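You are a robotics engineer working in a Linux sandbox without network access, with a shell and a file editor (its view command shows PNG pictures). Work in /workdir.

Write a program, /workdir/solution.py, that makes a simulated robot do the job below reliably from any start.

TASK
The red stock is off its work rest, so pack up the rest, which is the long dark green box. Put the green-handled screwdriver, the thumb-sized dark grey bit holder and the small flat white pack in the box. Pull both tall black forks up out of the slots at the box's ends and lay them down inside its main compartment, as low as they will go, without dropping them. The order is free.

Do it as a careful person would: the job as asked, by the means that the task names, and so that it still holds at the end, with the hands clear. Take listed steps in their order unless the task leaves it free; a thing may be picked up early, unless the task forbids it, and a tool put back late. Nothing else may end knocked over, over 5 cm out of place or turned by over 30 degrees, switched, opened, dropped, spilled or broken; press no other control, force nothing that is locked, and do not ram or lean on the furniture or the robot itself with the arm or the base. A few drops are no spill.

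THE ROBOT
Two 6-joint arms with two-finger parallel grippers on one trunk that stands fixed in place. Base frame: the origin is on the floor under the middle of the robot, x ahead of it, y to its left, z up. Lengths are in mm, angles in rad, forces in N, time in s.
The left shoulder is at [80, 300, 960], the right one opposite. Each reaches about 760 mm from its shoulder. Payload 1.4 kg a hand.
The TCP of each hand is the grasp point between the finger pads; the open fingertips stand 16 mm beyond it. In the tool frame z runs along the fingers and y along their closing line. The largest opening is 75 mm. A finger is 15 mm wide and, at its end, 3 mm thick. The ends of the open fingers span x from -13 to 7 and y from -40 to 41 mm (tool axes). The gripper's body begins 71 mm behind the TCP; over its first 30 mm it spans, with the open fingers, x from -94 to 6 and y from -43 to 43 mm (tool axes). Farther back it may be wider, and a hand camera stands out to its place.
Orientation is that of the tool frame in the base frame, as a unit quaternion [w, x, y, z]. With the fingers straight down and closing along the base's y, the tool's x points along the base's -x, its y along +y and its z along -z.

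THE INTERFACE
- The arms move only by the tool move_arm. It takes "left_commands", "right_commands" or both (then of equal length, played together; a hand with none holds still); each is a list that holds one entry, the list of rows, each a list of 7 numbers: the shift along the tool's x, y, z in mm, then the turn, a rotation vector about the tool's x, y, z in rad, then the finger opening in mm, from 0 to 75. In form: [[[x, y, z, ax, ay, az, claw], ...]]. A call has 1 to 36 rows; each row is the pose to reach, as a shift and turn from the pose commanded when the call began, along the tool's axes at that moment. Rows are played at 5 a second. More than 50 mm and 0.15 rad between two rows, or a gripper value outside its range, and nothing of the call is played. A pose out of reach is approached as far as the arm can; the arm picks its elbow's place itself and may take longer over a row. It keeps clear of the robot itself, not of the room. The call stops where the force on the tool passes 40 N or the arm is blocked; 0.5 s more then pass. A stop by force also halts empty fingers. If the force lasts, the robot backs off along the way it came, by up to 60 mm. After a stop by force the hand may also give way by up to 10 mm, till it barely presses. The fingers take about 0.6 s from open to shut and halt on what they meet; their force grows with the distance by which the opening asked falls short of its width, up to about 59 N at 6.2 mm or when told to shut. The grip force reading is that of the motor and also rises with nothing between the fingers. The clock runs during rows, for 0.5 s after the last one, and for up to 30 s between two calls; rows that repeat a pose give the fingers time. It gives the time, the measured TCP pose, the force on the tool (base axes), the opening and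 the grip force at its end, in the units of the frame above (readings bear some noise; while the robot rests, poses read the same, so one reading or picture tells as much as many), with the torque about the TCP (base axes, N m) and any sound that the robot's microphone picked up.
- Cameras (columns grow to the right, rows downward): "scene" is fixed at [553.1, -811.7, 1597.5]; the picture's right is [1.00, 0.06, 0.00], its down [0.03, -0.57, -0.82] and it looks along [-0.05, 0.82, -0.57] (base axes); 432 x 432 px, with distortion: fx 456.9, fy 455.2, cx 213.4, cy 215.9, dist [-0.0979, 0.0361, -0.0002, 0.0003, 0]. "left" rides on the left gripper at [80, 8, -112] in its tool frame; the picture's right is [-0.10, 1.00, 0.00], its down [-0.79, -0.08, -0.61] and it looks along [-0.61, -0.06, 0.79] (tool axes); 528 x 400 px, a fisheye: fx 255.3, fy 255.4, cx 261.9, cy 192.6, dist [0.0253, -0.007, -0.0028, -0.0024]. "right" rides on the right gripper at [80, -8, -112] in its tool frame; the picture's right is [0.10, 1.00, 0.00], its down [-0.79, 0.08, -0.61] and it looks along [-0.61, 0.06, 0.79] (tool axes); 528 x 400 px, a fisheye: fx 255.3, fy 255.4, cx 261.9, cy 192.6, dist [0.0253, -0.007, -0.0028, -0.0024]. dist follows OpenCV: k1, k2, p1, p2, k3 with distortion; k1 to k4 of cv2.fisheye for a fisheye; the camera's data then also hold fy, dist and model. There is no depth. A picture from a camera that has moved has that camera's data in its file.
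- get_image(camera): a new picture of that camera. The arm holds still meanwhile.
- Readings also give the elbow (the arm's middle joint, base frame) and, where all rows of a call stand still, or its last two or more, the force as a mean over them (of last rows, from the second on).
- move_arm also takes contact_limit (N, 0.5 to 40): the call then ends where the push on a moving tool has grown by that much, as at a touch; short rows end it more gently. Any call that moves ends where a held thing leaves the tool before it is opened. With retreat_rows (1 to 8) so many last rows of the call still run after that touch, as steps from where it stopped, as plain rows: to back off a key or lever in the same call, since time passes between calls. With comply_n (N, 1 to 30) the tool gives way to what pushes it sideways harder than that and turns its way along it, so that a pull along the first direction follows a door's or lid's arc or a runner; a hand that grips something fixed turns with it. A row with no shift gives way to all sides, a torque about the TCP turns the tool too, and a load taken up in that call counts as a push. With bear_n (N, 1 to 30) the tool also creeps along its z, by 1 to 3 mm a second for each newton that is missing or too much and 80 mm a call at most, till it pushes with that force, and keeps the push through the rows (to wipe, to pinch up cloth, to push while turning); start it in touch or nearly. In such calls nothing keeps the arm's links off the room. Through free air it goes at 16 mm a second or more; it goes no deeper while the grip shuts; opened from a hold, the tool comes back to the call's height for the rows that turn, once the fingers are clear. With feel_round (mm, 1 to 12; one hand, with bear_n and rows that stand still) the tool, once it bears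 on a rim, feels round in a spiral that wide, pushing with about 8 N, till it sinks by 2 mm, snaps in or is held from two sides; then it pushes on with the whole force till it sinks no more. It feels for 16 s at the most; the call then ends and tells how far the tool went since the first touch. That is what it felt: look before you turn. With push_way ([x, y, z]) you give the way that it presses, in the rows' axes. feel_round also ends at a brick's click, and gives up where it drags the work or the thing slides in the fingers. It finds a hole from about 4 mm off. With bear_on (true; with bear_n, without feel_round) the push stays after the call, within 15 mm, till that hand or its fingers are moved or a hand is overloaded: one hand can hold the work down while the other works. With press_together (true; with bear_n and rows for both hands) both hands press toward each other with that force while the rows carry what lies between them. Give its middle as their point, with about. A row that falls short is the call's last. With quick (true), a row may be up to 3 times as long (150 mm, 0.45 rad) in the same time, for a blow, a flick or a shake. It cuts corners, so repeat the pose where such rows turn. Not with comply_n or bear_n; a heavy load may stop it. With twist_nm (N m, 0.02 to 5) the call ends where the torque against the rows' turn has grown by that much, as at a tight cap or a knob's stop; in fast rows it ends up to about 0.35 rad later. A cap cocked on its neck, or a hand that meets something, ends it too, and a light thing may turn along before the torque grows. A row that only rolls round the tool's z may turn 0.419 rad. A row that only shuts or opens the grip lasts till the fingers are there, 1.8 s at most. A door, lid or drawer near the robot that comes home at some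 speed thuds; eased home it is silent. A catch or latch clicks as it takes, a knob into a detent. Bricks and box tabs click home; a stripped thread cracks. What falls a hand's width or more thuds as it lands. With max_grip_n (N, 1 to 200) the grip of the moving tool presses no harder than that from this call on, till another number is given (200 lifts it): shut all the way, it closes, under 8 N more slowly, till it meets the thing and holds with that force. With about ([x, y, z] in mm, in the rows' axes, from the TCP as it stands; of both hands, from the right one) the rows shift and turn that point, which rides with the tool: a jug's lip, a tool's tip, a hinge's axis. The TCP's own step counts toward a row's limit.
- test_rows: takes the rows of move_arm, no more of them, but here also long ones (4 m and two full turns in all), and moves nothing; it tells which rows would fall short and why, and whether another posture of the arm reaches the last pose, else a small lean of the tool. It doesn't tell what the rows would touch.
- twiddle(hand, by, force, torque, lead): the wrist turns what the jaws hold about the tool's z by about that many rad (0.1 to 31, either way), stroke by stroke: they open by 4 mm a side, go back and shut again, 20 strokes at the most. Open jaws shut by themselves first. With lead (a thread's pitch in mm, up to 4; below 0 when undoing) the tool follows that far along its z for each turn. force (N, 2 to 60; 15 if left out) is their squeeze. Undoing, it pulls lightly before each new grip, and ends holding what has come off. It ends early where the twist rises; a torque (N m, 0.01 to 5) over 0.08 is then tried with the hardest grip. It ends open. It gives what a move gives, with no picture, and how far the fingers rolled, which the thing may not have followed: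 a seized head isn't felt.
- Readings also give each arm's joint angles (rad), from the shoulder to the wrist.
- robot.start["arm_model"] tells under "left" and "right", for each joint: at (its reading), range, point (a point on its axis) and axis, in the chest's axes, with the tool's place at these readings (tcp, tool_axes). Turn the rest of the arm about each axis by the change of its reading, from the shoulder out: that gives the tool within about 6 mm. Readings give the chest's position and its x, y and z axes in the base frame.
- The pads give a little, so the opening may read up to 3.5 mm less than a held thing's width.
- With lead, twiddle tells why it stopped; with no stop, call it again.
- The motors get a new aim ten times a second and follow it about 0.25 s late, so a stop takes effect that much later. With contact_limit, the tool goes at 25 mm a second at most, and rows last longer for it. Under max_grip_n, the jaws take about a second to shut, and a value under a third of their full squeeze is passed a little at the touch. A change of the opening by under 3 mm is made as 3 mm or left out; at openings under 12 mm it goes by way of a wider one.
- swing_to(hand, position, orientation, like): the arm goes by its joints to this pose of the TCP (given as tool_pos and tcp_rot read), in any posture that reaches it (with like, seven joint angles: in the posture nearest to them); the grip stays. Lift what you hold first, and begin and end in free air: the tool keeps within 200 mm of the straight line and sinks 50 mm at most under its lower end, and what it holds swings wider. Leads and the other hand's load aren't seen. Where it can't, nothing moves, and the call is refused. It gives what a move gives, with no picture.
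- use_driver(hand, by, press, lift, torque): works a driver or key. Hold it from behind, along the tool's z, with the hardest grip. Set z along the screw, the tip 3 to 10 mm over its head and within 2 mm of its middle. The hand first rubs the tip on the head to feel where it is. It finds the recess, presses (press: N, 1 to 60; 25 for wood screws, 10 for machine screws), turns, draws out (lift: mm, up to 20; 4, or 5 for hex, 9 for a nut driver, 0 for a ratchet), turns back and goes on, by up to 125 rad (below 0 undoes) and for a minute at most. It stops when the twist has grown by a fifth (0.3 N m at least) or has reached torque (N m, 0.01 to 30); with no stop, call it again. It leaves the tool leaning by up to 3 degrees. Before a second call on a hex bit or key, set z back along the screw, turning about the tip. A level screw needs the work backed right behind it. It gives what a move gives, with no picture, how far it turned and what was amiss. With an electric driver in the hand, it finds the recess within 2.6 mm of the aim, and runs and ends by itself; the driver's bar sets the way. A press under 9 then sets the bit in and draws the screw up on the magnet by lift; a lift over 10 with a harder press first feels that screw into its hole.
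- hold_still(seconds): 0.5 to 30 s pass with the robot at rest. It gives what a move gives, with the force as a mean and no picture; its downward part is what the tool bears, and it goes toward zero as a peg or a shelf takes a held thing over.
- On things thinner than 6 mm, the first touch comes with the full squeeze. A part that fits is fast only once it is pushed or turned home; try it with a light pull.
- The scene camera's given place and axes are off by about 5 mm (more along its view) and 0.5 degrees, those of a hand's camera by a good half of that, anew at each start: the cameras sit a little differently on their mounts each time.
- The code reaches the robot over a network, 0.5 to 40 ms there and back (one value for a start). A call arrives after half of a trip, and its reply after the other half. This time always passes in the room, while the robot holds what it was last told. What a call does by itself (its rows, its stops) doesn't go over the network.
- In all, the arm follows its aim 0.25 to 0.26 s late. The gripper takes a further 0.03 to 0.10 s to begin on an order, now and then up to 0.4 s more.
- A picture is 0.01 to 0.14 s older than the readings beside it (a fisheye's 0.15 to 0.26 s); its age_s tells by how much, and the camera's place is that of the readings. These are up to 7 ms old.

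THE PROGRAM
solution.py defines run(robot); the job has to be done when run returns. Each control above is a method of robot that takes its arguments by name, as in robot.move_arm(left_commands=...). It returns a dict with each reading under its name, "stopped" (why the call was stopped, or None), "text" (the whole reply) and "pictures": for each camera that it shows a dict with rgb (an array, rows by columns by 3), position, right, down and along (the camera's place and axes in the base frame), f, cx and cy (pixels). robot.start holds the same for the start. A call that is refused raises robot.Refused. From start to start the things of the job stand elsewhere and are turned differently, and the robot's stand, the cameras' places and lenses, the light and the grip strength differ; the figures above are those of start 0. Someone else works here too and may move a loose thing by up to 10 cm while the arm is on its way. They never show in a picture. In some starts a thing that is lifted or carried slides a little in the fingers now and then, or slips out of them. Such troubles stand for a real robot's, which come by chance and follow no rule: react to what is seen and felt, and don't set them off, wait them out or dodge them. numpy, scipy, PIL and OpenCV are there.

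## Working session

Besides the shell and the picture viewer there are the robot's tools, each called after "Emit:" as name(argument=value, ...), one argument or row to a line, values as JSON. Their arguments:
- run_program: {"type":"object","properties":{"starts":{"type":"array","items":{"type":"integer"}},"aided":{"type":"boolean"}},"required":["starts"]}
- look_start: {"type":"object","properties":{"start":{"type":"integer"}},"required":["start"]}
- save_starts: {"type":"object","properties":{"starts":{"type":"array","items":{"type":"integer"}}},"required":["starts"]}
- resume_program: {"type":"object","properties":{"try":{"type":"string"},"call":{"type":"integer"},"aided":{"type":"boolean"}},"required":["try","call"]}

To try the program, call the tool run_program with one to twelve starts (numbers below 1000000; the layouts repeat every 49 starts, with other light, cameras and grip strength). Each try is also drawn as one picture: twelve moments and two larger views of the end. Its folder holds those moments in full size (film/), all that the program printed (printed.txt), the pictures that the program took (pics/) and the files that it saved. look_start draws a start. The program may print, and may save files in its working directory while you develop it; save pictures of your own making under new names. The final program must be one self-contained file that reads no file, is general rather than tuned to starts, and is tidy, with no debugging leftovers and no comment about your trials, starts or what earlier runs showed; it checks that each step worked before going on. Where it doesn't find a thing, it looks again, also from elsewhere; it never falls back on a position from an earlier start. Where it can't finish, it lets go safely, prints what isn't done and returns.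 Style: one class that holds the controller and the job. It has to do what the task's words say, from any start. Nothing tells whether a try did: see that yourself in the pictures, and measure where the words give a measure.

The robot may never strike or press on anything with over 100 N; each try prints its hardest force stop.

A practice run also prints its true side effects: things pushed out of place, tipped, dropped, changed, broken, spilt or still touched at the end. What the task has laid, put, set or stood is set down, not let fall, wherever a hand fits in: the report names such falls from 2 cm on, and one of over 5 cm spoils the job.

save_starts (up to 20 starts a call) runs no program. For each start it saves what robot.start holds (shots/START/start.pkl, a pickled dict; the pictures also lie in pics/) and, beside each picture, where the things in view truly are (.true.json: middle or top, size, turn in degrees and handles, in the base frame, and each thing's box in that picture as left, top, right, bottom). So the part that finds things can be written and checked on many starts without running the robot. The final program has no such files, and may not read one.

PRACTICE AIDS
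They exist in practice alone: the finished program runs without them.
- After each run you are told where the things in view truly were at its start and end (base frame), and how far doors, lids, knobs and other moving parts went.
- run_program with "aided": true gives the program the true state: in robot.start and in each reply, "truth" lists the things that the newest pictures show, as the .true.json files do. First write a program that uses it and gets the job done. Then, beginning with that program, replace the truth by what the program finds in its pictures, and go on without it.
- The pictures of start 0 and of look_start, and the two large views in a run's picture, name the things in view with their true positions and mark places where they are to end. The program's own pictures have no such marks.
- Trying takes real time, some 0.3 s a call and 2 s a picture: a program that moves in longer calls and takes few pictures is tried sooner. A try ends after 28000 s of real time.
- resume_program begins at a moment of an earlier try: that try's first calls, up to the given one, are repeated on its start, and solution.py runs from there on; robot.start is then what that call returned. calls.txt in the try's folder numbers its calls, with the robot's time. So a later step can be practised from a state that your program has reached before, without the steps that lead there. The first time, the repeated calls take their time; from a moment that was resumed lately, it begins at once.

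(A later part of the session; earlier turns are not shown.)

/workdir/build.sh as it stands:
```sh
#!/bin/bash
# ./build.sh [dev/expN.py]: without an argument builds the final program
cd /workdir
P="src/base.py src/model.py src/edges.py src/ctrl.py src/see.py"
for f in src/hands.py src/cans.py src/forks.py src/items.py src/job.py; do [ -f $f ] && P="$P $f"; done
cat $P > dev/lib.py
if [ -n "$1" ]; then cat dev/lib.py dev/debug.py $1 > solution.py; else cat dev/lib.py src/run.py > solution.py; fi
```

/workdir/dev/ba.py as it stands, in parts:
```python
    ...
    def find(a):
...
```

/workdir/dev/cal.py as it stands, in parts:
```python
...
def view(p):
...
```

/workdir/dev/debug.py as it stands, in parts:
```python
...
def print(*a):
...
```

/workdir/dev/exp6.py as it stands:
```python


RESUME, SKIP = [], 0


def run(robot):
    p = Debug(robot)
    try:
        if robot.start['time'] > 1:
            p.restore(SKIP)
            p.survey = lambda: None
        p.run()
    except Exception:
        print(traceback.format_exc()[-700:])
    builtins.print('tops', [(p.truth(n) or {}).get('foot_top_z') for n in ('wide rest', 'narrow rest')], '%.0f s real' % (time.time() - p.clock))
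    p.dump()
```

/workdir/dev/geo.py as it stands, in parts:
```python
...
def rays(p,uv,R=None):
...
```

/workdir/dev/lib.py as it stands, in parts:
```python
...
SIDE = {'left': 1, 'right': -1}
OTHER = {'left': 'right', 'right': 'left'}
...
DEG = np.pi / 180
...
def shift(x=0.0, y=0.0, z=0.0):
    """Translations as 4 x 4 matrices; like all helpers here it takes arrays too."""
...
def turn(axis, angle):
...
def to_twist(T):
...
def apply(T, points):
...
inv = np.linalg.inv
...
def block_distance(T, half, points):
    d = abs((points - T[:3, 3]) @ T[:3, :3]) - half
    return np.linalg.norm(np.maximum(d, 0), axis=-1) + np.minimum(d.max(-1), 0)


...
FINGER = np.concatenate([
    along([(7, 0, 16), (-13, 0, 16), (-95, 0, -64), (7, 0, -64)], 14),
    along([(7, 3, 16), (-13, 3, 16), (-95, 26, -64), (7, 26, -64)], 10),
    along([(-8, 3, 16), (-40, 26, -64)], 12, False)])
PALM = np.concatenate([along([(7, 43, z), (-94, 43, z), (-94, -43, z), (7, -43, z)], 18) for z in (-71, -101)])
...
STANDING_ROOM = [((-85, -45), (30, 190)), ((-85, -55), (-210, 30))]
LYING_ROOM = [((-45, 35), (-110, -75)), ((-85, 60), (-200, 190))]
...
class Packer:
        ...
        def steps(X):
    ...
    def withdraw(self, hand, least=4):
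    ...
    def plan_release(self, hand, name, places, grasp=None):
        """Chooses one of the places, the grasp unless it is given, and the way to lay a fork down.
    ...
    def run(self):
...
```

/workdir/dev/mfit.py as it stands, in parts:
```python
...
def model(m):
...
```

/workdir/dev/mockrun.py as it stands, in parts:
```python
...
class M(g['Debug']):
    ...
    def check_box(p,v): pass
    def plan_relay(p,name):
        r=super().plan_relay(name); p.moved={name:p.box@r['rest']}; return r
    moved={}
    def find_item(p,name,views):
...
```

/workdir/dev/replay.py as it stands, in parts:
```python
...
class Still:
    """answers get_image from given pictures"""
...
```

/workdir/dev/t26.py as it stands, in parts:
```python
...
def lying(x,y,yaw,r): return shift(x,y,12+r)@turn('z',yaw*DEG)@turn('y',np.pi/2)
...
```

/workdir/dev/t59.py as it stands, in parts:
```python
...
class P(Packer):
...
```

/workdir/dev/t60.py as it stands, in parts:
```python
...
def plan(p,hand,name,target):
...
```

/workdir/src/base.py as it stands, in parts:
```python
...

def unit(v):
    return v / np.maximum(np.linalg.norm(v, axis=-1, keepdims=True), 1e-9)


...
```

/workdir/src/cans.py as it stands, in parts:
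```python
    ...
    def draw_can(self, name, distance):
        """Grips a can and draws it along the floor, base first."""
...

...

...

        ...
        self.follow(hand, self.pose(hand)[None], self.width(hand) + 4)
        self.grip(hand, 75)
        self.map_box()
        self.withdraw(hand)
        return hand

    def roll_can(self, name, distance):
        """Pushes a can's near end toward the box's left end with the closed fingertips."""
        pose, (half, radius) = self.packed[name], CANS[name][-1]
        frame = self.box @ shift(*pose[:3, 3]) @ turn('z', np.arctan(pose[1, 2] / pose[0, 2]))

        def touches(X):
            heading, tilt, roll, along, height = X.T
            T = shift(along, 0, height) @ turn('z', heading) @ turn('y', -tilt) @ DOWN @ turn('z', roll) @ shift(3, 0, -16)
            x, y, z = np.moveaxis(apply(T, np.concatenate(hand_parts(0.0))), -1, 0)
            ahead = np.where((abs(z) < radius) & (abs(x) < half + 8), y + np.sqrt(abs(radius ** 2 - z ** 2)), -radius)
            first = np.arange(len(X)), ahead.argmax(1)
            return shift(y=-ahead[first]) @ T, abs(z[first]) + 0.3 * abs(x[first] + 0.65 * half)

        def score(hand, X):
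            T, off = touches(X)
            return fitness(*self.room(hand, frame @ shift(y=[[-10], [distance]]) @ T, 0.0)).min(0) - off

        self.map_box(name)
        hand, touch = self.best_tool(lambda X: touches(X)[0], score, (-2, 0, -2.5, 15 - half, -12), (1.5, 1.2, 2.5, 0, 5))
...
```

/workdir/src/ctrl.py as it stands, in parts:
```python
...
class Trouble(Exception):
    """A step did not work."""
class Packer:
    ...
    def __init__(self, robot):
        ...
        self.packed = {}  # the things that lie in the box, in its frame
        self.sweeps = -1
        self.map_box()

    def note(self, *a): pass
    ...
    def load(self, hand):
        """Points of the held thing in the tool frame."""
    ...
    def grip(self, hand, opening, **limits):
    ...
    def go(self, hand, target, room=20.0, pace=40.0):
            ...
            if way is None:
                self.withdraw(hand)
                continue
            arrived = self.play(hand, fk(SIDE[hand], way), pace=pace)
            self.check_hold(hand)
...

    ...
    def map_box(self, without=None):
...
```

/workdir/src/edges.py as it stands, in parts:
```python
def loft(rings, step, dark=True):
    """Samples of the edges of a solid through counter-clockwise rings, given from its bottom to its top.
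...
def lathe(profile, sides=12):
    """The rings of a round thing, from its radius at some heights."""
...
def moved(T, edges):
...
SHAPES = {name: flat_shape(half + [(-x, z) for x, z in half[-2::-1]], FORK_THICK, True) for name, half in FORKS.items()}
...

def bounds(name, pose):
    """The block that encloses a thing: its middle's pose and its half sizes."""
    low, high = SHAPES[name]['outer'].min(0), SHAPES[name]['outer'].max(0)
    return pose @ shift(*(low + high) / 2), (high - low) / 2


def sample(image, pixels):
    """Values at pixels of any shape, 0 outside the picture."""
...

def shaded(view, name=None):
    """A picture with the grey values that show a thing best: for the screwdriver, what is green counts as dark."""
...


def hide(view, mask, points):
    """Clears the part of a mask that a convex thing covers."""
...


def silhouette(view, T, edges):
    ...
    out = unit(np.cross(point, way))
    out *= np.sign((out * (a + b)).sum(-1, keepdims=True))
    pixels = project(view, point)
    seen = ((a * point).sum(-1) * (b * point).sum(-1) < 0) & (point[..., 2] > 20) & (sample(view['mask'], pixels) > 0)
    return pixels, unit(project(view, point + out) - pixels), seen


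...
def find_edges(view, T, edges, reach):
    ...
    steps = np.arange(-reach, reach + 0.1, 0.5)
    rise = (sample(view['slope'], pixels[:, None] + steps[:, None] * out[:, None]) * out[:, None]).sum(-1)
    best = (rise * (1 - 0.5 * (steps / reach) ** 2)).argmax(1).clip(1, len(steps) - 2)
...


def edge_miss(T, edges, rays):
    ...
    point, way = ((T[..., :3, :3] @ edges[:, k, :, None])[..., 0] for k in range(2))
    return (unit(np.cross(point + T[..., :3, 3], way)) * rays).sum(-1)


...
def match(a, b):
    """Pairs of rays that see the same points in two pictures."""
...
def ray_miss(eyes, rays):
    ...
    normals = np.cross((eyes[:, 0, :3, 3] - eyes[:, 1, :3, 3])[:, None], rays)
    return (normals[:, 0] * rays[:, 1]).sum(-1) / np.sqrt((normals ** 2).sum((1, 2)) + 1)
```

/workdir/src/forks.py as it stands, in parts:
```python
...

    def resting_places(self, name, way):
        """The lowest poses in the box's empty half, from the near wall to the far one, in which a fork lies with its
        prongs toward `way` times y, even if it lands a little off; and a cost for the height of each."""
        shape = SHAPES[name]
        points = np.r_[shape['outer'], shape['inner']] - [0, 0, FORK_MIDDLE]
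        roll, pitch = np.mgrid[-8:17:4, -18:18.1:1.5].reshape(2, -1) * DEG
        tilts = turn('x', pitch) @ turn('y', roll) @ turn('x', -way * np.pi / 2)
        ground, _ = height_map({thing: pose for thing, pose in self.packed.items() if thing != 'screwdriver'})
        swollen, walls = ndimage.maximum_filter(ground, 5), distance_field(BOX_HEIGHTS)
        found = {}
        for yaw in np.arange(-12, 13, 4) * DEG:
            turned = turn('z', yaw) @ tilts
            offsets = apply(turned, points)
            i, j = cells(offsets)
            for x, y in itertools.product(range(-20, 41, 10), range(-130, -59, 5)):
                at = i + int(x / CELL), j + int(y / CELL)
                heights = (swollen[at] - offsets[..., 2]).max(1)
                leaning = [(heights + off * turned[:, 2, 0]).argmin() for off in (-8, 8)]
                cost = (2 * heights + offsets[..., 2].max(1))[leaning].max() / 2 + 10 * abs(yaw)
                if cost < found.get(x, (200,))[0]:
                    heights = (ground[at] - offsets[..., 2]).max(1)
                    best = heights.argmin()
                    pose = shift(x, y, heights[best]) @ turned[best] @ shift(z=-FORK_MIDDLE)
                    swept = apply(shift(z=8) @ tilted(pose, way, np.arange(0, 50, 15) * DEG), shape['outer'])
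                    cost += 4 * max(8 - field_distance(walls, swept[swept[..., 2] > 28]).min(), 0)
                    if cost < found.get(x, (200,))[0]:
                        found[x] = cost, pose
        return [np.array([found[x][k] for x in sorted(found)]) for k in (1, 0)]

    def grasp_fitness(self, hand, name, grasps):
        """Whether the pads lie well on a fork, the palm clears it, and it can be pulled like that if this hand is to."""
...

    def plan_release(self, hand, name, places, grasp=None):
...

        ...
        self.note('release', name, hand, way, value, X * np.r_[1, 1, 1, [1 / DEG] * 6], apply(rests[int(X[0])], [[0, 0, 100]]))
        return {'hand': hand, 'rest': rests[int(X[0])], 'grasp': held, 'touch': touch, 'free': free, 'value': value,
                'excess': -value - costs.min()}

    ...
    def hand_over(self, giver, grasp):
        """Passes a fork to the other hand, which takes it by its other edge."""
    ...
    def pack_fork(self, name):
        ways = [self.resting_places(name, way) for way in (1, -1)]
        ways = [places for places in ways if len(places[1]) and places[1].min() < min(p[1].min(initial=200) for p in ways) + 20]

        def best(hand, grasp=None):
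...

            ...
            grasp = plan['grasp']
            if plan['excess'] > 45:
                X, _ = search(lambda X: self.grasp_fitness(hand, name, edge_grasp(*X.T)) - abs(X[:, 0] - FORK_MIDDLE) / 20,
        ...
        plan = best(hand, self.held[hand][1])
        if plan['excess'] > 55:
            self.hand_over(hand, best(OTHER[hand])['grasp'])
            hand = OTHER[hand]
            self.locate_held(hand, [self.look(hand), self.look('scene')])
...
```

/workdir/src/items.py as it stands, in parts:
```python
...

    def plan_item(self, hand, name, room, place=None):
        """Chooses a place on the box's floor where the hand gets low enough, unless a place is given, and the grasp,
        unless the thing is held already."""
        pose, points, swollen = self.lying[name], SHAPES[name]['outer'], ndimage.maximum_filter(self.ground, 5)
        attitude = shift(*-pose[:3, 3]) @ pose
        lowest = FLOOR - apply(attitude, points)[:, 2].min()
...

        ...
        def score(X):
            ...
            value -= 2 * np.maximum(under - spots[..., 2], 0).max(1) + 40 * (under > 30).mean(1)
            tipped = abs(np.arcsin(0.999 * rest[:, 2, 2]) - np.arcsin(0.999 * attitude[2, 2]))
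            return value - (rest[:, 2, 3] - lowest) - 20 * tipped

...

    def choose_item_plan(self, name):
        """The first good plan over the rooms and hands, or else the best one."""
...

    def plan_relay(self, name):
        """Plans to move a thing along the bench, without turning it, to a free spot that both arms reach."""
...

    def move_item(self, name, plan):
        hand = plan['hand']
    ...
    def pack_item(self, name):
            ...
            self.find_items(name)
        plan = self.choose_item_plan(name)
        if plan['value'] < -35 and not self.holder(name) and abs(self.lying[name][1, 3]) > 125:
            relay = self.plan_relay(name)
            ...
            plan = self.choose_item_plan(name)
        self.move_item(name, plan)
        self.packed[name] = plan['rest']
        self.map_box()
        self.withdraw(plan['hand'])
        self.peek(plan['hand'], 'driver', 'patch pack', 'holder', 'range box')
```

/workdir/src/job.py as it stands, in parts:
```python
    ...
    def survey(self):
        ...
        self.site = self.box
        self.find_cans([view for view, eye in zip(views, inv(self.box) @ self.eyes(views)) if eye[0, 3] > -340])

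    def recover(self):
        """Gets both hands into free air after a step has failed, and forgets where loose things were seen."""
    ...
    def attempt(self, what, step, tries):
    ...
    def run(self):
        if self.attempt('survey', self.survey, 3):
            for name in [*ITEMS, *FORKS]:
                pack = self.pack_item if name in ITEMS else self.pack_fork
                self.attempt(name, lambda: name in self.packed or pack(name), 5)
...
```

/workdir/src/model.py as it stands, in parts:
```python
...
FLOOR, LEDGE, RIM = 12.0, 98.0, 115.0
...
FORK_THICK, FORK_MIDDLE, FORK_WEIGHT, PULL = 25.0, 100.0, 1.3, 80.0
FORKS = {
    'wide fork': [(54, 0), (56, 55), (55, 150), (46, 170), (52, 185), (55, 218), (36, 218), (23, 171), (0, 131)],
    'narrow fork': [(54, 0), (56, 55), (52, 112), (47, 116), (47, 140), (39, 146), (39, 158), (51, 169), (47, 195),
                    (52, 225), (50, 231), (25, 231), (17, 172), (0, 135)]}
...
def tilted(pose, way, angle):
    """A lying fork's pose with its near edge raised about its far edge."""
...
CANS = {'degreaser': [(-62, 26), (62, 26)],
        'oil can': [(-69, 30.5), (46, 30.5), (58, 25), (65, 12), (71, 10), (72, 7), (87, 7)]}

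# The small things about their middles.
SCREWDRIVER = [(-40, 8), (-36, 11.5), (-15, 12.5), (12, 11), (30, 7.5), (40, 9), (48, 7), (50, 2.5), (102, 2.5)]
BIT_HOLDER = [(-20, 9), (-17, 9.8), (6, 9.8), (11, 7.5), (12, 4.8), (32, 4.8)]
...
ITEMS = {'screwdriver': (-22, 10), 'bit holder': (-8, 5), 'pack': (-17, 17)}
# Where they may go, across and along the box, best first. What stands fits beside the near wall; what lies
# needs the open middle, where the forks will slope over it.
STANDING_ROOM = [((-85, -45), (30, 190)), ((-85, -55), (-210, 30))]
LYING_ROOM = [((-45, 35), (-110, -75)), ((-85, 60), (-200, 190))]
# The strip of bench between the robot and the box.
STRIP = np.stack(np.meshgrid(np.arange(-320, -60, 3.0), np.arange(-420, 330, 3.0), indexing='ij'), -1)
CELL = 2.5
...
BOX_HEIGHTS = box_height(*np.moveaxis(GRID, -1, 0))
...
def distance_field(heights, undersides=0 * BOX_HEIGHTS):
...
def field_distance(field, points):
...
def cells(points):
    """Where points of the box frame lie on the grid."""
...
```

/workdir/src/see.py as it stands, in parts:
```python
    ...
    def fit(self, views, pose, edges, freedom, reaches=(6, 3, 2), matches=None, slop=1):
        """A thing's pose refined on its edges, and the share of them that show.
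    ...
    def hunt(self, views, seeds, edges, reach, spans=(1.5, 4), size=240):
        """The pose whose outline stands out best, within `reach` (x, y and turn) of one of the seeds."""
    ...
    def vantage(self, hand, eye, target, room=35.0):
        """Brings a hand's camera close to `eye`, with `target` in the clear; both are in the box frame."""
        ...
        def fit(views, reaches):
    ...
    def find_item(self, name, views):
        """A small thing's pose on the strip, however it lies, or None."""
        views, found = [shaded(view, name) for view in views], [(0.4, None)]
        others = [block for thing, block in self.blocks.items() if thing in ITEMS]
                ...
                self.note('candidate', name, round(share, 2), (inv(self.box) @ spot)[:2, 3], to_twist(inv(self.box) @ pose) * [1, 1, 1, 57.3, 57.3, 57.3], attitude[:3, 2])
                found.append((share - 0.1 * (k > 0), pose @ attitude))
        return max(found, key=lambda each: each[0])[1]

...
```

```bash
cd /workdir; python - <<'E'
s=open('src/edges.py').read()
a=s.index('def shaded'); b=s.index('def hide')
s=s[:a]+'''def shaded(view, plain=1, green=0):
    """A picture with its grey values and their slopes; what is green can be made to count as dark."""
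    rgb = 255 * (view['rgb'].astype(np.float32) / 255) ** 0.65
    grey = plain * rgb.mean(2) - green * cv2.GaussianBlur(rgb @ np.float32([-0.5, 1, -0.5]), (0, 0), 1)
    smooth = cv2.GaussianBlur(grey, (0, 0), 0.7)
    return dict(view, grey=grey, slope=np.dstack([cv2.Sobel(smooth, -1, 1, 0), cv2.Sobel(smooth, -1, 0, 1)]) / 8)


'''+s[b:]
s=s.replace('''

def bounds(name, pose):''','''GREEN_HANDLE = moved(SHAPES['screwdriver']['lies'][0][0], loft(lathe(SCREWDRIVER[:4]), 3))


def bounds(name, pose):''')
open('src/edges.py','w').write(s)

s=open('src/see.py').read()
s=s.replace("[shaded(view, name) for view in views]","[shaded(view, green=4 * (name == 'screwdriver')) for view in views]")
s=s.replace('''                found.append((share - 0.1 * (k > 0), pose @ attitude))
''','''                if (inv(self.site) @ pose)[0, 3] > STRIP[..., 0].min() + 10:
                    found.append((share - 0.1 * (k > 0), pose @ attitude))
''')
s+='''
    def look_after(self, hand, name, reach):
        """Looks where a round thing has come to lie on the box's floor, within reach of where it should be."""
        pose, (lying, edges) = self.packed[name], SHAPES[name]['lies'][-1]
        seed = self.box @ shift(*pose[:2, 3], FLOOR) @ turn('z', np.arctan2(pose[1, 2], pose[0, 2]))
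        views = []
        for y in (20, 110):
            views.append(self.vantage(hand, (-120, pose[1, 3] + SIDE[hand] * y, 260), pose[:3, 3]))
            if name == 'screwdriver':
                views[-1], edges = shaded(views[-1], 0, 6), GREEN_HANDLE
            seen = self.hunt(views, self.hunt(views, seed, edges[::2], reach, size=480), edges, (8, 6, 0.3), size=80)
            seen, share = self.fit(views, seen, edges, (3, 3, 0, 0, 0, 0.1), (4, 2))
            self.note('look after', name, share, to_twist(inv(self.box) @ seen) * [1, 1, 1, 57.3, 57.3, 57.3])
            if share > 0.4:
                break
        if share < 0.15:
            raise Trouble('it is not to be seen in the box')
        self.packed[name] = inv(self.box) @ seen @ lying
        self.map_box()
'''
open('src/see.py','w').write(s)

s=open('src/cans.py').read()
s=s.replace('''        self.withdraw(hand)
        return hand
''','''        self.withdraw(hand)
        self.look_after(hand, name, (15, 15, 0.2))
''')
s=s.replace('''        self.grip(hand, 75)
        return hand
''','''        self.grip(hand, 75)
        self.look_after(hand, name, (15, 30, 0.4))

    def make_room(self):
        """Shifts the cans a little toward the box's left end, so that the forks can lie flat beside them."""
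        def left(name):
            return CAN_SHIFT - np.linalg.norm((self.packed[name] - self.kept[name])[:2, 3])

        if len(self.kept) < len(CANS) or self.kept['oil can'][1, 2] > -0.8:
            raise Trouble('the cans do not lie so that they can be shifted')
        if left('oil can') > 8:
            self.draw_can('oil can', left('oil can'))
        for _ in range(5):
            pose, (_, radius) = self.packed['degreaser'], CANS['degreaser'][-1]
            short = FORK_ROOM - apply(pose, SHAPES['degreaser']['dense'])[:, 1].min()
            gap = np.hypot(*apply(inv(pose) @ self.packed['oil can'], SHAPES['oil can']['outer'])[:, :2].T).min() - radius
            turned = np.arccos(abs(pose[:3, 2] @ self.kept['degreaser'][:3, 2]) - 1e-9)
            self.note('room', short, gap, left('degreaser'), turned / DEG)
            distance = min(short + 2, gap, left('degreaser') + 2, 36)
            if distance < 5:
                return
            self.roll_can('degreaser', distance, 0.65 if turned < 14 * DEG else 0.25)
''')
s=s.replace('''    def roll_can(self, name, distance):
        """Pushes a can's near end toward the box's left end with the closed fingertips."""''','''    def roll_can(self, name, distance, lever):
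        """Pushes a can toward the box's left end with the closed fingertips, `lever` of the way to its near end."""''')
s=s.replace("abs(x[first] + 0.65 * half)","abs(x[first] + lever * half)")
open('src/cans.py','w').write(s)

s=open('src/model.py').read()
s=s.replace('''
# The small things about''','''CAN_SHIFT = 38.0  # the farthest that a can is moved
FORK_ROOM = 0.0  # the floor has to be free up to here, along the box, for a fork to lie flat

# The small things about''')
s=s.replace('''LYING_ROOM = [((-45, 35), (-110, -75)), ((-85, 60), (-200, 190))]''','''LYING_ROOM = [((20, 80), (-160, -60)), ((-85, 60), (-200, 190))]''')
s=s.replace('''# needs the open middle, where the forks will slope over it.''','''# goes toward the far wall, out of the forks' way.''')
open('src/model.py','w').write(s)

s=open('src/ctrl.py').read()
s=s.replace('''        self.sweeps = -1
''','''        self.kept = {}  # where the cans lay in it at first
        self.sweeps = -1
''')
open('src/ctrl.py','w').write(s)

s=open('src/job.py').read()
s=s.replace('''if eye[0, 3] > -340])
''','''if eye[0, 3] > -340])
        self.kept = dict(self.packed)
''')
s=s.replace('''            for name in [*ITEMS, *FORKS]:
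                pack''','''            self.attempt('making room', self.make_room, 3)
            for name in [*ITEMS, *FORKS]:
                pack''')
open('src/job.py','w').write(s)

s=open('src/forks.py').read()
a=s.index('    def resting_places'); b=s.index('    def grasp_fitness')
s=s[:a]+'''    def resting_places(self, name, way):
        """The lowest poses in the box's empty half, from the near wall to the far one, in which a fork lies with its
        prongs toward `way` times y; and for each a cost for the height that is likely if it lands a little off."""
        shape, walls = SHAPES[name], distance_field(BOX_HEIGHTS)
        points = np.r_[shape['outer'], shape['inner']] - [0, 0, FORK_MIDDLE]
        points = points[way * points[:, 1] > 0]
        roll, pitch = np.mgrid[-20:21:2, -18:18.1:1.5].reshape(2, -1) * DEG
        flat = turn('x', -way * np.pi / 2)
        tilts = turn('x', pitch) @ turn('y', roll) @ flat
        rises = np.float32(apply(tilts, points)[..., 2])
        spots = np.stack(np.mgrid[-25:55:CELL, -145:-55:CELL], -1)
        found = {}
        for yaw in np.arange(-12, 13, 3) * DEG:
            under = np.float32(self.ground[cells(spots[:, :, None] + apply(turn('z', yaw) @ flat, points)[:, :2])])
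            heights = np.array([(under - rise).max(-1) for rise in rises])
            tilt, height = heights.argmin(0), heights.min(0)
            costs = np.sqrt(ndimage.gaussian_filter((height + rises.max(1)[tilt] / 2) ** 2, 1.4)) + 10 * abs(yaw)
            for i in range(2, len(spots) - 2, 2):
                j = costs[i].argmin()
                pose = shift(*spots[i, j], height[i, j]) @ turn('z', yaw) @ tilts[tilt[i, j]] @ shift(z=-FORK_MIDDLE)
                swept = apply(shift(z=8) @ tilted(pose, way, np.arange(0, 40, 12) * DEG), shape['outer'])
                cost = costs[i, j] + 2 * max(3 - field_distance(walls, swept).min(), 0)
                if cost < found.get(i, (np.inf,))[0]:
                    found[i] = cost, pose
        return [np.array([found[i][k] for i in sorted(found)]) for k in (1, 0)]

'''+s[b:]
s=s.replace("""'free': free, 'value': value,
                'excess': -value - costs.min()}""","""'free': free, 'value': value}""")
s=s.replace('''        ways = [places for places in ways if len(places[1]) and places[1].min() < min(p[1].min(initial=200) for p in ways) + 20]
''','''        ways = [places for places in ways if places[1].min() < min(costs.min() for _, costs in ways) + 20]
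''')
s=s.replace("if plan['excess'] > 45:","if plan['value'] < best(OTHER[hand])['value'] - 14:")
s=s.replace('''        if plan['excess'] > 55:
            self.hand_over(hand, best(OTHER[hand])['grasp'])
''','''        other = best(OTHER[hand])
        if plan['value'] < other['value'] - 22:
            self.hand_over(hand, other['grasp'])
''')
open('src/forks.py','w').write(s)
E
./build.sh dev/exp6.py; cd dev; cat > t70.py <<'E'
from t59 import *
import time
def d(name,R): 
    pts=apply(R,SHAPES[name]['outer']); return 'c %s az %4.0f pitch %3.0f roll %3.0f top %3.0f'%(apply(R,[[0,0,100]])[0].round(),np.arctan2(R[0,2],R[1,2])/DEG,np.arcsin(R[2,2])/DEG,np.arcsin(R[2,0])/DEG,pts[:,2].max())
dd,T=load(14); p=P(Still(dd)); p.box=shift(*T['green range box']['centre'][:2],900)
p.packed={'degreaser':lying(17,36,10,26),'oil can':lying(4,153,-90,30.5),'screwdriver':lying(88,-130,90,12.5)}; p.map_box()
for name in FORKS:
    best=None
    for w in (1,-1):
        t=time.time(); R,c=p.resting_places(name,w); print(name,w,'%.1fs'%(time.time()-t))
        for r,k in list(zip(R,c))[4:]: print('    %5.1f'%k,d(name,r))
        if best is None or c[8]<best[0]: best=c[8],R[8]
    p.packed[name]=best[1]; p.map_box()
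E
OMP_NUM_THREADS=1 python t70.py
```

```text
wide fork 1 1.9s
     19.7 c [   0. -120.   24.] az   -6 pitch   0 roll   0 top  37
     20.1 c [   5. -120.   24.] az   -6 pitch   0 roll   0 top  37
     22.8 c [  10. -120.   24.] az   -6 pitch   0 roll   0 top  37
     29.3 c [  15. -120.   24.] az   -3 pitch   0 roll   0 top  37
     36.4 c [  20. -120.   35.] az   -3 pitch   0 roll  10 top  57
     39.0 c [  25. -120.   37.] az   -6 pitch   0 roll  12 top  61
     40.1 c [  30. -120.   38.] az   -6 pitch   0 roll  14 top  63
     42.0 c [  35. -120.   38.] az   -3 pitch   0 roll  14 top  63
     42.8 c [  40. -120.   38.] az   -0 pitch   0 roll  14 top  63
     50.6 c [  45. -118.   38.] az   -0 pitch   0 roll  14 top  64
wide fork -1 2.5s
     20.6 c [   0. -105.   24.] az  171 pitch   0 roll   0 top  37
     20.8 c [   5. -105.   24.] az  171 pitch   0 roll   0 top  37
     22.5 c [  10. -105.   24.] az  174 pitch   0 roll   0 top  37
     28.6 c [  15. -105.   24.] az  177 pitch   0 roll   0 top  37
     34.0 c [  20. -105.   35.] az  177 pitch   0 roll  10 top  57
     36.8 c [  25. -108.   37.] az  177 pitch   0 roll  12 top  60
     38.3 c [  30. -108.   38.] az  177 pitch   0 roll  14 top  63
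     38.1 c [  35. -110.   38.] az -180 pitch   0 roll  14 top  63
     38.8 c [  40. -110.   38.] az -180 pitch   0 roll  14 top  63
     47.2 c [  45. -108.   38.] az -180 pitch   0 roll  14 top  64
narrow fork 1 2.4s
     60.3 c [   0. -125.   58.] az   -9 pitch  -1 roll  10 top  82
     62.1 c [   5. -125.   62.] az   -9 pitch   2 roll  10 top  86
     63.0 c [  10. -122.   61.] az  -12 pitch   0 roll  10 top  83
     63.8 c [  15. -122.   63.] az  -12 pitch   0 roll  10 top  85
     63.9 c [  20. -122.   62.] az  -12 pitch  -1 roll   8 top  84
     64.3 c [  25. -122.   61.] az  -12 pitch  -1 roll  10 top  85
     66.0 c [  30. -123.   66.] az   -6 pitch   0 roll   4 top  83
     68.4 c [  35. -120.   68.] az   -3 pitch   3 roll  10 top  96
     67.3 c [  40. -118.   69.] az   -0 pitch   3 roll   8 top  95
     70.2 c [  45. -117.   69.] az    3 pitch   3 roll   8 top  95
narrow fork -1 2.8s
     61.8 c [  0. -95.  60.] az  168 pitch   2 roll  10 top  84
     61.9 c [  5. -95.  58.] az  168 pitch   2 roll  10 top  82
     62.1 c [ 10. -95.  59.] az  168 pitch   2 roll  10 top  83
     62.4 c [ 15. -95.  59.] az  168 pitch   2 roll  10 top  84
     63.1 c [ 20. -95.  60.] az  168 pitch   2 roll  10 top  85
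     63.6 c [ 25. -95.  65.] az  174 pitch   0 roll   6 top  83
     63.2 c [ 30. -98.  63.] az  174 pitch   0 roll  10 top  85
     62.6 c [ 35. -98.  63.] az  177 pitch   0 roll  10 top  85
     63.5 c [ 40. -98.  64.] az  177 pitch   0 roll  10 top  86
     71.8 c [ 45. -92.  68.] az -180 pitch   0 roll   4 top  84
```

```bash
cd /workdir; python - <<'E'
s=open('src/forks.py').read()
s=s.replace("1.4)) + 10 * abs(yaw)","1.4)) + 20 * abs(yaw)")
open('src/forks.py','w').write(s)
s=open('src/items.py').read()
s=s.replace('''    def plan_item(self, hand, name, room, place=None):''','''    def plan_item(self, hand, name, pose, room, place=None):''')
s=s.replace('''        pose, points, swollen = self.lying[name], SHAPES[name]['outer'], ndimage.maximum_filter(self.ground, 5)
''','''        points, swollen = SHAPES[name]['outer'], ndimage.maximum_filter(self.ground, 5)
''')
s=s.replace('''            tipped = abs(''','''            if place is None and not upright:
                value -= 0.3 * np.maximum(70 - spots[:, points[:, 2] < 50, 0].min(1), 0)
            tipped = abs(''')
a=s.index('    def choose_item_plan'); b=s.index('    def move_item')
s=s[:a]+'''    def choose_item_plan(self, name, pose):
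        """The first good plan over the rooms and hands, or else the best one."""
        holder, plans = self.holder(name), []
        for room in STANDING_ROOM if abs(pose[2, 2]) > 0.7 else LYING_ROOM:
            between_y = pose[1, 3] + 2 * (self.box[1, 3] + np.mean(room[1]))
            for hand in [holder] if holder else sorted(SIDE, key=lambda hand: -SIDE[hand] * between_y):
                plans.append(self.plan_item(hand, name, pose, room))
                if plans[-1]['value'] > -19:
                    return plans[-1]
            if max(plan['value'] for plan in plans) > -30:
                break
        return max(plans, key=lambda plan: plan['value'])

    def relay_spot(self, name):
        """A thing's pose when it is moved along the bench, without being turned, to a free spot that both arms reach."""
        pose = self.lying[name]
        x = self.site[0, 3] - 215
        places = [shift(x - pose[0, 3], y - pose[1, 3], 1) @ pose for y in (-40, 0, -80, 40, -120, 80)]
        others = [block for thing, block in self.blocks.items() if thing in ITEMS and thing != name]
        return max(places, key=lambda T: min([70] + [block_distance(*block, T[:3, 3]) for block in others]))

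'''+s[b:]
a=s.index('        plan = self.choose_item_plan(name)\n        if plan'); b=s.index('        self.move_item(name, plan)\n        self.packed')
s=s[:a]+'''        pose, spot = self.lying[name], self.relay_spot(name)
        plan = self.choose_item_plan(name, pose)
        if (plan['value'] < -35 and not self.holder(name) and abs(pose[1, 3]) > 125
                and self.choose_item_plan(name, spot)['value'] > plan['value'] + 10):
            hand = 'left' if pose[1, 3] > 0 else 'right'
            self.move_item(name, self.plan_item(hand, name, pose, LYING_ROOM[0], inv(self.box) @ spot))
            self.blocks[name] = bounds(name, spot)
            self.withdraw(hand)
            self.find_items(name)
            plan = self.choose_item_plan(name, self.lying[name])
'''+s[b:]
s=s.replace('''        self.withdraw(plan['hand'])
''','''        self.withdraw(plan['hand'])
        if name == 'screwdriver':
            self.look_after(plan['hand'], name, (40, 90, 0.7))
''')
open('src/items.py','w').write(s)
s=open('dev/mockrun.py').read()
s=s.replace('''    def plan_relay(p,name):
        r=super().plan_relay(name); p.moved={name:p.box@r['rest']}; return r
''','''    def move_item(p,name,plan):
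        super().move_item(name,plan); p.moved={name:p.box@plan['rest']}
    def look_after(p,hand,name,reach):
        p.vantage(hand,(-120,p.packed[name][1,3]+SIDE[hand]*20,260),p.packed[name][:3,3])
        if name=='degreaser':
            p.k=getattr(p,'k',0)+1; p.packed[name]=lying(20,21,16,26) if p.k==1 else lying(17,36,10,26)
        if name=='screwdriver': p.packed[name]=lying(88,-130,90,12.5)
        p.map_box()
''')
open('dev/mockrun.py','w').write(s)
E
./build.sh dev/exp6.py; cd dev; export OMP_NUM_THREADS=1; (timeout 560 python mockrun.py 14 0 11 9 > /tmp/a.txt 2>&1 & timeout 560 python mockrun.py 3 4 37 > /tmp/b.txt 2>&1; wait); cat /tmp/a.txt /tmp/b.txt | grep -v "# \(held\|slot\|lowered\|offered\|room\)" | cut -c1-150
```

```text
START 14
   # tool left -4.419129130422302 [ 0.2 34.1  0.6 -0.   8. ]
   # tool left -10.787208045091797 [ -1.3   1.    0.7 -42.1  -9.2]
   # tool left -11.826980075210018 [ -0.9   1.    0.7 -17.8 -11.1]
   # item screwdriver left -34.083303963066015 [-114.8    8.9   -0.2    0.7    6.7   39.9  -73.   133.6  -33.2  -43.4   12.1]
   # item screwdriver right -547.5973847942615 [ 38.1  -0.1 -25.2  10.    7.   20.2 -77.3 109.4  39.8 -17.5   1.4]
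   # item screwdriver left -42.34886889039134 [-168.9   -0.1    0.4   10.     5.2   26.3  -87.1  118.7  -30.5  -44.7    9.8]
   # item screwdriver right -578.8386995387757 [  53.6   -0.7  -25.     9.7    7.   -60.5 -171.2   25.1   41.2  -33.2    2.6]
   # item bit holder left -4.390324934588716 [-177.3   27.4   23.8    5.     5.7  -63.7  148.     0.3   -0.    -0.     1.1]
   # item pack left -4.072013526438934 [-176.7   41.3   -1.4   17.     0.   -58.3   95.6    1.7    0.4    2.9    1. ]
   # release wide fork left 1.0 -50.95524003370558 [  5.  110.3  36.9  19.7  39.2  24.1 -18.9  17.3 -12.5] [[   5.  -120.    24.5]]
   # release wide fork left -1.0 -451.9980571304677 [  3.7 117.1  41.7   1.4  39.   24.8 -22.9  15.4  -2.2] [[  -5.  -105.    24.5]]
   # release wide fork right 1.0 -61.52287311745162 [  0.5  42.2  31.7 -16.9  45.3  36.5   2.5   5.8  13.1] [[ -20.  -117.5   24.5]]
   # release wide fork right -1.0 -47.77588899152618 [12.4 73.9 33.3 12.3 39.7  4.   3.9 18.3  1.6] [[  40.  -110.    37.7]]
   # release wide fork left 1.0 -50.75465787969212 [  5.2 146.6  28.9  44.7  39.5  24.  -19.3  17.1 -12.5] [[   5.  -120.    24.5]]
   # release wide fork left -1.0 -1026.482917436559 [10.4 97.8 36.4 39.5 36.   4.  -2.9  1.6 -1.8] [[  30.  -107.5   37.5]]
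   # release wide fork right 1.0 -61.52287311745162 [  0.5  42.2  31.7 -16.9  45.3  36.5   2.5   5.8  13.1] [[ -20.  -117.5   24.5]]
   # release wide fork right -1.0 -47.77588899152618 [12.4 73.9 33.3 12.3 39.7  4.   3.9 18.3  1.6] [[  40.  -110.    37.7]]
   # release narrow fork right 1.0 -98.38295273787787 [  1.7 106.6  32.6   5.6  32.9  23.7  12.5  13.1  16.2] [[ -15.  -127.5   55. ]]
   # release narrow fork right -1.0 -61.962302825460974 [  8.8  88.4  37.6  20.7  32.5   6.3 -11.   -5.8  22.7] [[ 20.  -97.5  49.5]]
   # release narrow fork left 1.0 -63.67848426167481 [  7.5 128.3  29.1  15.5  32.6   4.3 -17.4  19.1 -14.9] [[  15.  -125.    53.9]]
   # release narrow fork left -1.0 -60.22010855597982 [ 11.5  40.5  24.6 -22.   27.3   4.   -2.3  22.    0.4] [[  35.  -100.    49.5]]
   # release narrow fork right 1.0 -342.2907340210734 [  1.4 141.   29.5  23.9  28.9  17.5  19.8  10.6  16.5] [[ -15.  -127.5   55. ]]
   # release narrow fork right -1.0 -61.72632676663856 [ 11.3 153.4  22.   45.   27.5   5.7 -12.6   3.9  12.6] [[  35.  -100.    49.5]]
   # release narrow fork left 1.0 -63.67848426167481 [  7.5 128.3  29.1  15.5  32.6   4.3 -17.4  19.1 -14.9] [[  15.  -125.    53.9]]
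   # release narrow fork left -1.0 -60.22010855597982 [ 11.5  40.5  24.6 -22.   27.3   4.   -2.3  22.    0.4] [[  35.  -100.    49.5]]
All is packed.
tops [[950.0, 1168.0], [950.0, 1181.0]] 324 s real
324s
START 0
   # tool left -8.252433790938717 [ 0.  30.4  0.7 -0.   8. ]
   # tool right -0.007376431141017292 [  0.3   0.6   2.3 -40.5  -2.4]
   # tool right -0.0025169423669556324 [  0.5   0.6   2.1 -37.1  -1.4]
   # item screwdriver right -22.148331685694412 [-296.   -24.3   -0.3    5.6    7.    69.5  -72.6   94.9   -2.8  -36.2   11.6]
   # item screwdriver left -63.98004872143692 [ -2.   12.5  -0.1  -1.6   7.   22.5 -77.2 128.4 -44.1 -41.   16.8]
   # item bit holder left -4.815457577359804 [-314.5   30.7   27.1    4.9    2.5  -67.9  133.9    0.1   -0.4    5.4    1.2]
   # item pack right -6.673452523410132 [ 10.7  58.7 -19.4  16.5   6.8 -49.7  90.4  82.7  -0.4  -2.4   1. ]
   # release wide fork left 1.0 -55.1834732721965 [  0.5 149.7  35.   19.1  43.5  29.9 -13.2  13.5 -10.4] [[ -20.  -117.5   24.5]]
   # release wide fork left -1.0 -991.9896609393575 [ 10.6 129.6  42.   -8.3  37.3  11.2 -22.9  19.8  13. ] [[  30.  -107.5   37.5]]
   # release wide fork right 1.0 -33.45012945129161 [  6.8  40.   38.9  16.1  39.6   4.   17.8  22.9 -11.7] [[  10.  -120.    24.5]]
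   # release wide fork right -1.0 -32.00273541974089 [  5.1 131.8  26.6 -13.5  46.4   4.    3.6  22.9   0.8] [[   5.  -105.    24.5]]
   # release wide fork left 1.0 -122.63461775137478 [  9.   88.2  24.1  32.8  37.8  15.8 -10.2  15.2 -16.8] [[  20.  -120.    34.7]]
   # release wide fork left -1.0 -3133.769305839705 [ 10.3 154.4  32.4  -4.   32.2   4.   -1.1  -0.   -1.4] [[  30.  -107.5   37.5]]
   # release wide fork right 1.0 -33.45012945129161 [  6.8  40.   38.9  16.1  39.6   4.   17.8  22.9 -11.7] [[  10.  -120.    24.5]]
   # release wide fork right -1.0 -32.00273541974089 [  5.1 131.8  26.6 -13.5  46.4   4.    3.6  22.9   0.8] [[   5.  -105.    24.5]]
START 3
   # tool left -2.448736488319821 [ 0.  35.   0.5 -0.   4.7]
   # tool right -0.004843954894971869 [  0.1   0.7   1.9 -24.4 -10.5]
   # tool right -0.0010516220429618527 [  0.5   0.7   2.2 -37.8  -2.3]
   # item screwdriver left -26.001684053296152 [-79.    8.8   1.2   0.    7.   59.6 -71.5 118.4 -21.5 -45.8  12.4]
   # item screwdriver right -158.48499121714428 [  14.6   -7.3  -26.4   10.     7.    76.7 -127.   102.9    7.6  -26.9   11.5]
   # item bit holder left -11.3299504584415 [ 17.3 -11.4  -8.7   1.1   0.1 -78.  138.   -2.6  -4.1 -25.8   1. ]
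   # item pack left -1.4877656958272782 [-103.4   26.    27.2    4.4    0.   -67.6   81.6   -0.9    0.     0.1    1. ]
   # release wide fork left 1.0 -38.36636926164502 [  5.8 150.3  35.   12.6  45.8   8.5 -14.   22.1 -13.6] [[   5.  -120.    24.5]]
   # release wide fork left -1.0 -292.31021586347634 [ 10.2 125.6  42.   -5.   36.3  13.5 -15.   22.9 -22.9] [[  30.  -107.5   37.5]]
   # release wide fork right 1.0 -40.33065721738276 [ 5.3 40.3 37.9 11.8 37.5 13.8 20.8 22.9 -3.6] [[   5.  -120.    24.5]]
   # release wide fork right -1.0 -33.40051013501228 [ 6.7 74.2 25.1 13.5 46.   4.   4.8 22.9 -4.1] [[  10.  -105.    24.5]]
   # release wide fork left 1.0 -37.83163636958096 [  5.4  76.6  32.7  -7.8  48.1   8.2 -14.8  20.3 -12.8] [[   5.  -120.    24.5]]
   # release wide fork left -1.0 -4080.937251282276 [ 10.7 153.5  28.7  21.   49.6   4.   -4.8  -1.4  -4.1] [[  30.  -107.5   37.5]]
   # release wide fork right 1.0 -40.33065721738276 [ 5.3 40.3 37.9 11.8 37.5 13.8 20.8 22.9 -3.6] [[   5.  -120.    24.5]]
   # release wide fork right -1.0 -33.40051013501228 [ 6.7 74.2 25.1 13.5 46.   4.   4.8 22.9 -4.1] [[  10.  -105.    24.5]]
   # release narrow fork right 1.0 -62.61257466679914 [ 6.6 97.4 31.7 14.8 31.7  4.  14.4 22.9  6.7] [[  10. -125.   53.]]
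   # release narrow fork right -1.0 -60.41213335376129 [  8.2  88.2  28.2  14.7  28.    5.3 -15.4  21.3  -0.5] [[ 20.  -97.5  49.5]]
   # release narrow fork left 1.0 -63.049788928302455 [  7.3 126.   28.1  10.2  29.7   4.   -4.9  20.7 -17.6] [[  15.  -125.    53.9]]
   # release narrow fork left -1.0 -60.21471581036272 [ 11.2  40.1  28.1 -24.8  27.2   4.   -1.7  21.8   2.6] [[  35.  -100.    49.5]]
   # release narrow fork right 1.0 -62.41864568313566 [  6.3 127.8  34.1   1.9  31.3   4.   12.4  22.9   5.6] [[  10. -125.   53.]]
   # release narrow fork right -1.0 -60.35329214912881 [  8.2  49.6  40.1  14.8  27.    5.4 -15.3  21.1   1.2] [[ 20.  -97.5  49.5]]
   # release narrow fork left 1.0 -63.049788928302455 [  7.3 126.   28.1  10.2  29.7   4.   -4.9  20.7 -17.6] [[  15.  -125.    53.9]]
   # release narrow fork left -1.0 -60.21471581036272 [ 11.2  40.1  28.1 -24.8  27.2   4.   -1.7  21.8   2.6] [[  35.  -100.    49.5]]
All is packed.
tops [[950.0, 1168.0], [950.0, 1181.0]] 324 s real
324s
START 4
   # tool left -1.7219796073878424 [0.  0.7 0.5 0.3 5.7]
   # tool right -0.008762566577654595 [  0.4   0.8   2.  -37.7  -1.1]
   # tool right -0.009887580453425925 [  1.1   1.1  -0.7 -33.6  -4.7]
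   # item screwdriver left -20.175611548503028 [351.1   0.9  -3.5   9.4   7.   74.  -99.8  72.9 -13.6 -45.6  11. ]
   # item screwdriver right -456.0510642424174 [ 11.3  -0.2 -25.2   8.4   7.   68.5 -89.6 123.1  17.  -23.6  12.2]
   # item bit holder left -5.038568371492109 [-21.6  29.8  25.3   5.    6.1 -63.  120.5   0.3   0.1   1.9   1. ]
   # item pack left -2.0886378454690098 [ 83.9  23.    2.3  10.4   0.  -64.8  78.1   9.5  -0.2  -0.1   1. ]
   # release wide fork left 1.0 -33.15613766747192 [  5.6 150.2  35.1  15.5  51.    5.6  -8.3  19.8  -9.6] [[   5.  -120.    24.5]]
   # release wide fork left -1.0 -53.675686263089126 [ 10.  111.2  38.5   4.2  38.3   4.3 -21.2  22.9 -10.4] [[  30.  -107.5   37.5]]
   # release wide fork right 1.0 -43.66711675770421 [ 5.7 40.  35.1 10.3 36.7 17.  21.3 20.9  0.9] [[   5.  -120.    24.5]]
   # release wide fork right -1.0 -41.721127264866816 [ 6.6 81.5 29.9 11.1 45.  12.4  5.9 17.3 -0. ] [[  10.  -105.    24.5]]
   # release wide fork left 1.0 -32.70218396854229 [  5.7 123.2  32.2   7.9  51.    5.1  -8.   20.2  -8.2] [[   5.  -120.    24.5]]
   # release wide fork left -1.0 -3290.7967876085804 [ 10.6 150.2  34.4  34.   51.8   4.   -0.6   2.7 -19.6] [[  30.  -107.5   37.5]]
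   # release wide fork right 1.0 -43.66711675770421 [ 5.7 40.  35.1 10.3 36.7 17.  21.3 20.9  0.9] [[   5.  -120.    24.5]]
   # release wide fork right -1.0 -41.721127264866816 [ 6.6 81.5 29.9 11.1 45.  12.4  5.9 17.3 -0. ] [[  10.  -105.    24.5]]
```

```bash
cd /workdir/dev; export OMP_NUM_THREADS=1; cat > t71.py <<'E'
from t59 import *
import cProfile,pstats
dd,T=load(14); p=P(Still(dd)); p.box=shift(*T['green range box']['centre'][:2],900)
p.blocks = {'strip': (p.box @ shift(-220), np.array([85, 400, 55])),'left end': (p.box @ shift(0, 700), np.array([300, 350, 100])),'right end': (p.box @ shift(0, -750), np.array([300, 350, 100]))}
p.packed={'degreaser':lying(17,36,10,26),'oil can':lying(4,153,-90,30.5),'screwdriver':lying(88,-130,90,12.5)}; p.map_box()
pl=p.resting_places('wide fork',1)
cProfile.run("p.plan_release('left','wide fork',pl)",'/tmp/prof'); pstats.Stats('/tmp/prof').sort_stats('tottime').print_stats(8)
print(len(FINGER),len(PALM))
E
python t71.py | tail -22
```

```text
Sun Dec 27 14:59:50 2026    /tmp/prof

         100838 function calls (100836 primitive calls) in 11.215 seconds

   Ordered by: internal time
   List reduced from 171 to 8 due to restriction <8>

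   ncalls  tottime  percall  cumtime  percall filename:lineno(function)
     2684    5.105    0.002    5.105    0.002 {method 'reduce' of 'numpy.ufunc' objects}
      148    1.865    0.013    1.865    0.013 {built-in method scipy.ndimage._nd_image.geometric_transform}
      592    1.607    0.003    6.543    0.011 /workdir/dev/lib.py:162(block_distance)
      371    0.725    0.002    0.728    0.002 /workdir/dev/lib.py:47(apply)
      148    0.491    0.003    3.021    0.020 /workdir/dev/lib.py:251(field_distance)
      148    0.147    0.001   10.065    0.068 /workdir/dev/lib.py:647(distance)


69 44
```

```bash
cd /workdir; python - <<'E'
import re
s=open('src/base.py').read()
s=s.replace('''def unit(v):
    return v / np.maximum(np.linalg.norm(v, axis=-1, keepdims=True), 1e-9)
''','''def dot(a, b):
    return np.einsum('...i,...i', a, b)


def norm(v):
    return np.sqrt(dot(v, v))


def unit(v):
    return v / np.maximum(norm(v), 1e-9)[..., None]
''')
s=s.replace('''    d = abs((points - T[:3, 3]) @ T[:3, :3]) - half
    return np.linalg.norm(np.maximum(d, 0), axis=-1) + np.minimum(d.max(-1), 0)
''','''    d = abs(np.tensordot(T[:3, :3].T, points, (1, -1)).T - T[:3, 3] @ T[:3, :3]).T
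    x, y, z = (d[k] - half[k] for k in range(3))
    outside = np.sqrt(np.maximum(x, 0) ** 2 + np.maximum(y, 0) ** 2 + np.maximum(z, 0) ** 2)
    return outside + np.minimum(np.maximum(np.maximum(x, y), z), 0)
''')
s=s.replace('''    d = abs(np.tensordot(T[:3, :3].T, points, (1, -1)).T - T[:3, 3] @ T[:3, :3]).T
    x, y, z = (d[k] - half[k] for k in range(3))
''','''    x, y, z = (abs(points @ T[:3, k] - T[:3, 3] @ T[:3, k]) - half[k] for k in range(3))
''')
open('src/base.py','w').write(s)
import glob
for f in glob.glob('src/*.py'):
    s=open(f).read(); o=''; i=0
    while True:
        j=s.find('np.linalg.norm(',i)
        if j<0: o+=s[i:]; break
        k=j+len('np.linalg.norm('); depth=1
        while depth:
            depth+={'(':1,')':-1}.get(s[k],0); k+=1
        inner=s[j+len('np.linalg.norm('):k-1]
        m=re.match(r'(?s)(.*), axis=(-1|1)$',inner)
        if m: new='norm(%s)'%m.group(1)
        elif 'keepdims' in inner: new='norm(%s)[..., None]'%inner.split(', axis')[0]
        else: new='norm(%s)'%inner
        print(f,inner[:90].replace('\n',' '),'->',new[:50]) if not m else None
        o+=s[i:j]+new; i=k
    open(f,'w').write(o)
s=open('src/edges.py').read()
s=s.replace("out *= np.sign((out * (a + b)).sum(-1, keepdims=True))","out *= np.sign(dot(out, a + b))[..., None]")
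s=s.replace("((a * point).sum(-1) * (b * point).sum(-1) < 0)","(dot(a, point) * dot(b, point) < 0)")
s=s.replace("(sample(view['slope'], pixels[:, None] + steps[:, None] * out[:, None]) * out[:, None]).sum(-1)","dot(sample(view['slope'], pixels[:, None] + steps[:, None] * out[:, None]), out[:, None])")
s=s.replace("(unit(np.cross(point + T[..., :3, 3], way)) * rays).sum(-1)","dot(unit(np.cross(point + T[..., :3, 3], way)), rays)")
s=s.replace("(normals[:, 0] * rays[:, 1]).sum(-1)","dot(normals[:, 0], rays[:, 1])")
open('src/edges.py','w').write(s)
E
./build.sh dev/exp6.py; grep -n "norm(" src/*.py | grep -v "def " | cut -c1-170 | head -50; cd dev;  OMP_NUM_THREADS=1 python t71.py | tail -16
```

```text
src/model.py b - a -> norm(b - a)
src/base.py xy, axis=-1, keepdims=True -> norm(xy)[..., None]
src/cans.py (self.packed[name] - self.kept[name])[:2, 3] -> norm((self.packed[name] - self.kept[name])[:2, 3])
src/ctrl.py to_twist(inv(self.pose(hand)) @ target) / [1, 1, 1, DEG, DEG, DEG] -> norm(to_twist(inv(self.pose(hand)) @ target) / [1,
src/see.py middle -> norm(middle)
src/see.py ring[0] -> norm(ring[0])
src/hands.py (way[-1] - pose @ grasp)[:3, 3] -> norm((way[-1] - pose @ grasp)[:3, 3])
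src/base.py:60:    return v / np.maximum(norm(v), 1e-9)[..., None]
src/base.py:115:    d = a = np.maximum(norm(xy)[..., None], 1e-9)
src/cans.py:82:            return CAN_SHIFT - norm((self.packed[name] - self.kept[name])[:2, 3])
src/ctrl.py:87:        lengths = np.maximum(norm(steps[:, :3]), 300 * norm(steps[:, 3:]))
src/ctrl.py:117:        return norm(to_twist(inv(self.pose(hand)) @ target) / [1, 1, 1, DEG, DEG, DEG])
src/ctrl.py:206:                    - 10 * norm(X[:, 3:]))
src/ctrl.py:228:            to_own = norm(outer[:, :, None] - balls[:, None, own]) - BALLS[own, 4]
src/ctrl.py:229:            to_other = norm(outer[:, :, None] - others) - BALLS[:, 4] - 40
src/ctrl.py:234:            return norm((b - a) * [450, 450, 400, 250, 200, 120])
src/edges.py:13:    counts = (norm(edges[:, 1]) / step + 0.7).astype(int)
src/forks.py:34:        inset, inner = (norm(pads - shape[part][:, ::2]).min(-1) for part in ('outer', 'inner'))
src/forks.py:70:                    - 3 * norm(X[:, 6:]))
src/forks.py:117:            value, arms = -norm(X[:, :3] - [-40, 0, 150]) / 20, []
src/forks.py:122:            apart = norm(arms[0][:, :, None] - arms[1][:, None]) - BALLS[:, 4] - BALLS[:, 4:]
src/hands.py:22:        if norm((way[-1] - pose @ grasp)[:3, 3]) > 12:
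src/model.py:7:    return np.concatenate([np.linspace(a, b, int(norm(b - a) / step) + 1, endpoint=False)
src/model.py:19:    return norm(np.maximum(d, 0)) + np.minimum(d.max(-1), 0)
src/model.py:110:    return np.hypot(np.maximum(d, 0), CELL * norm(cell - inside)) + np.minimum(d, 0)
src/see.py:33:                    size = 1.2 * view['f'] * radius / norm(middle)
src/see.py:93:            return sample(view['mask'], project(view, ring)).mean() ** 3 / norm(ring[0])
src/see.py:120:        if norm(apply(box - self.box, [[0, -250, 0], [0, 250, 0]])).max() > 6:
src/see.py:131:            return (-norm(camera[:, :3, 3] - eye) - 900 * (1 - aim)

   Ordered by: internal time
   List reduced from 173 to 8 due to restriction <8>

   ncalls  tottime  percall  cumtime  percall filename:lineno(function)
     1833    3.434    0.002    3.434    0.002 {method 'reduce' of 'numpy.ufunc' objects}
      148    1.869    0.013    1.869    0.013 {built-in method scipy.ndimage._nd_image.geometric_transform}
      592    1.560    0.003    5.668    0.010 /workdir/dev/lib.py:170(block_distance)
      851    0.794    0.001    0.794    0.001 {built-in method numpy._core._multiarray_umath.c_einsum}
      371    0.736    0.002    0.739    0.002 /workdir/dev/lib.py:47(apply)
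      148    0.502    0.003    2.799    0.019 /workdir/dev/lib.py:259(field_distance)
      148    0.131    0.001    8.954    0.060 /workdir/dev/lib.py:655(distance)


69 44
```

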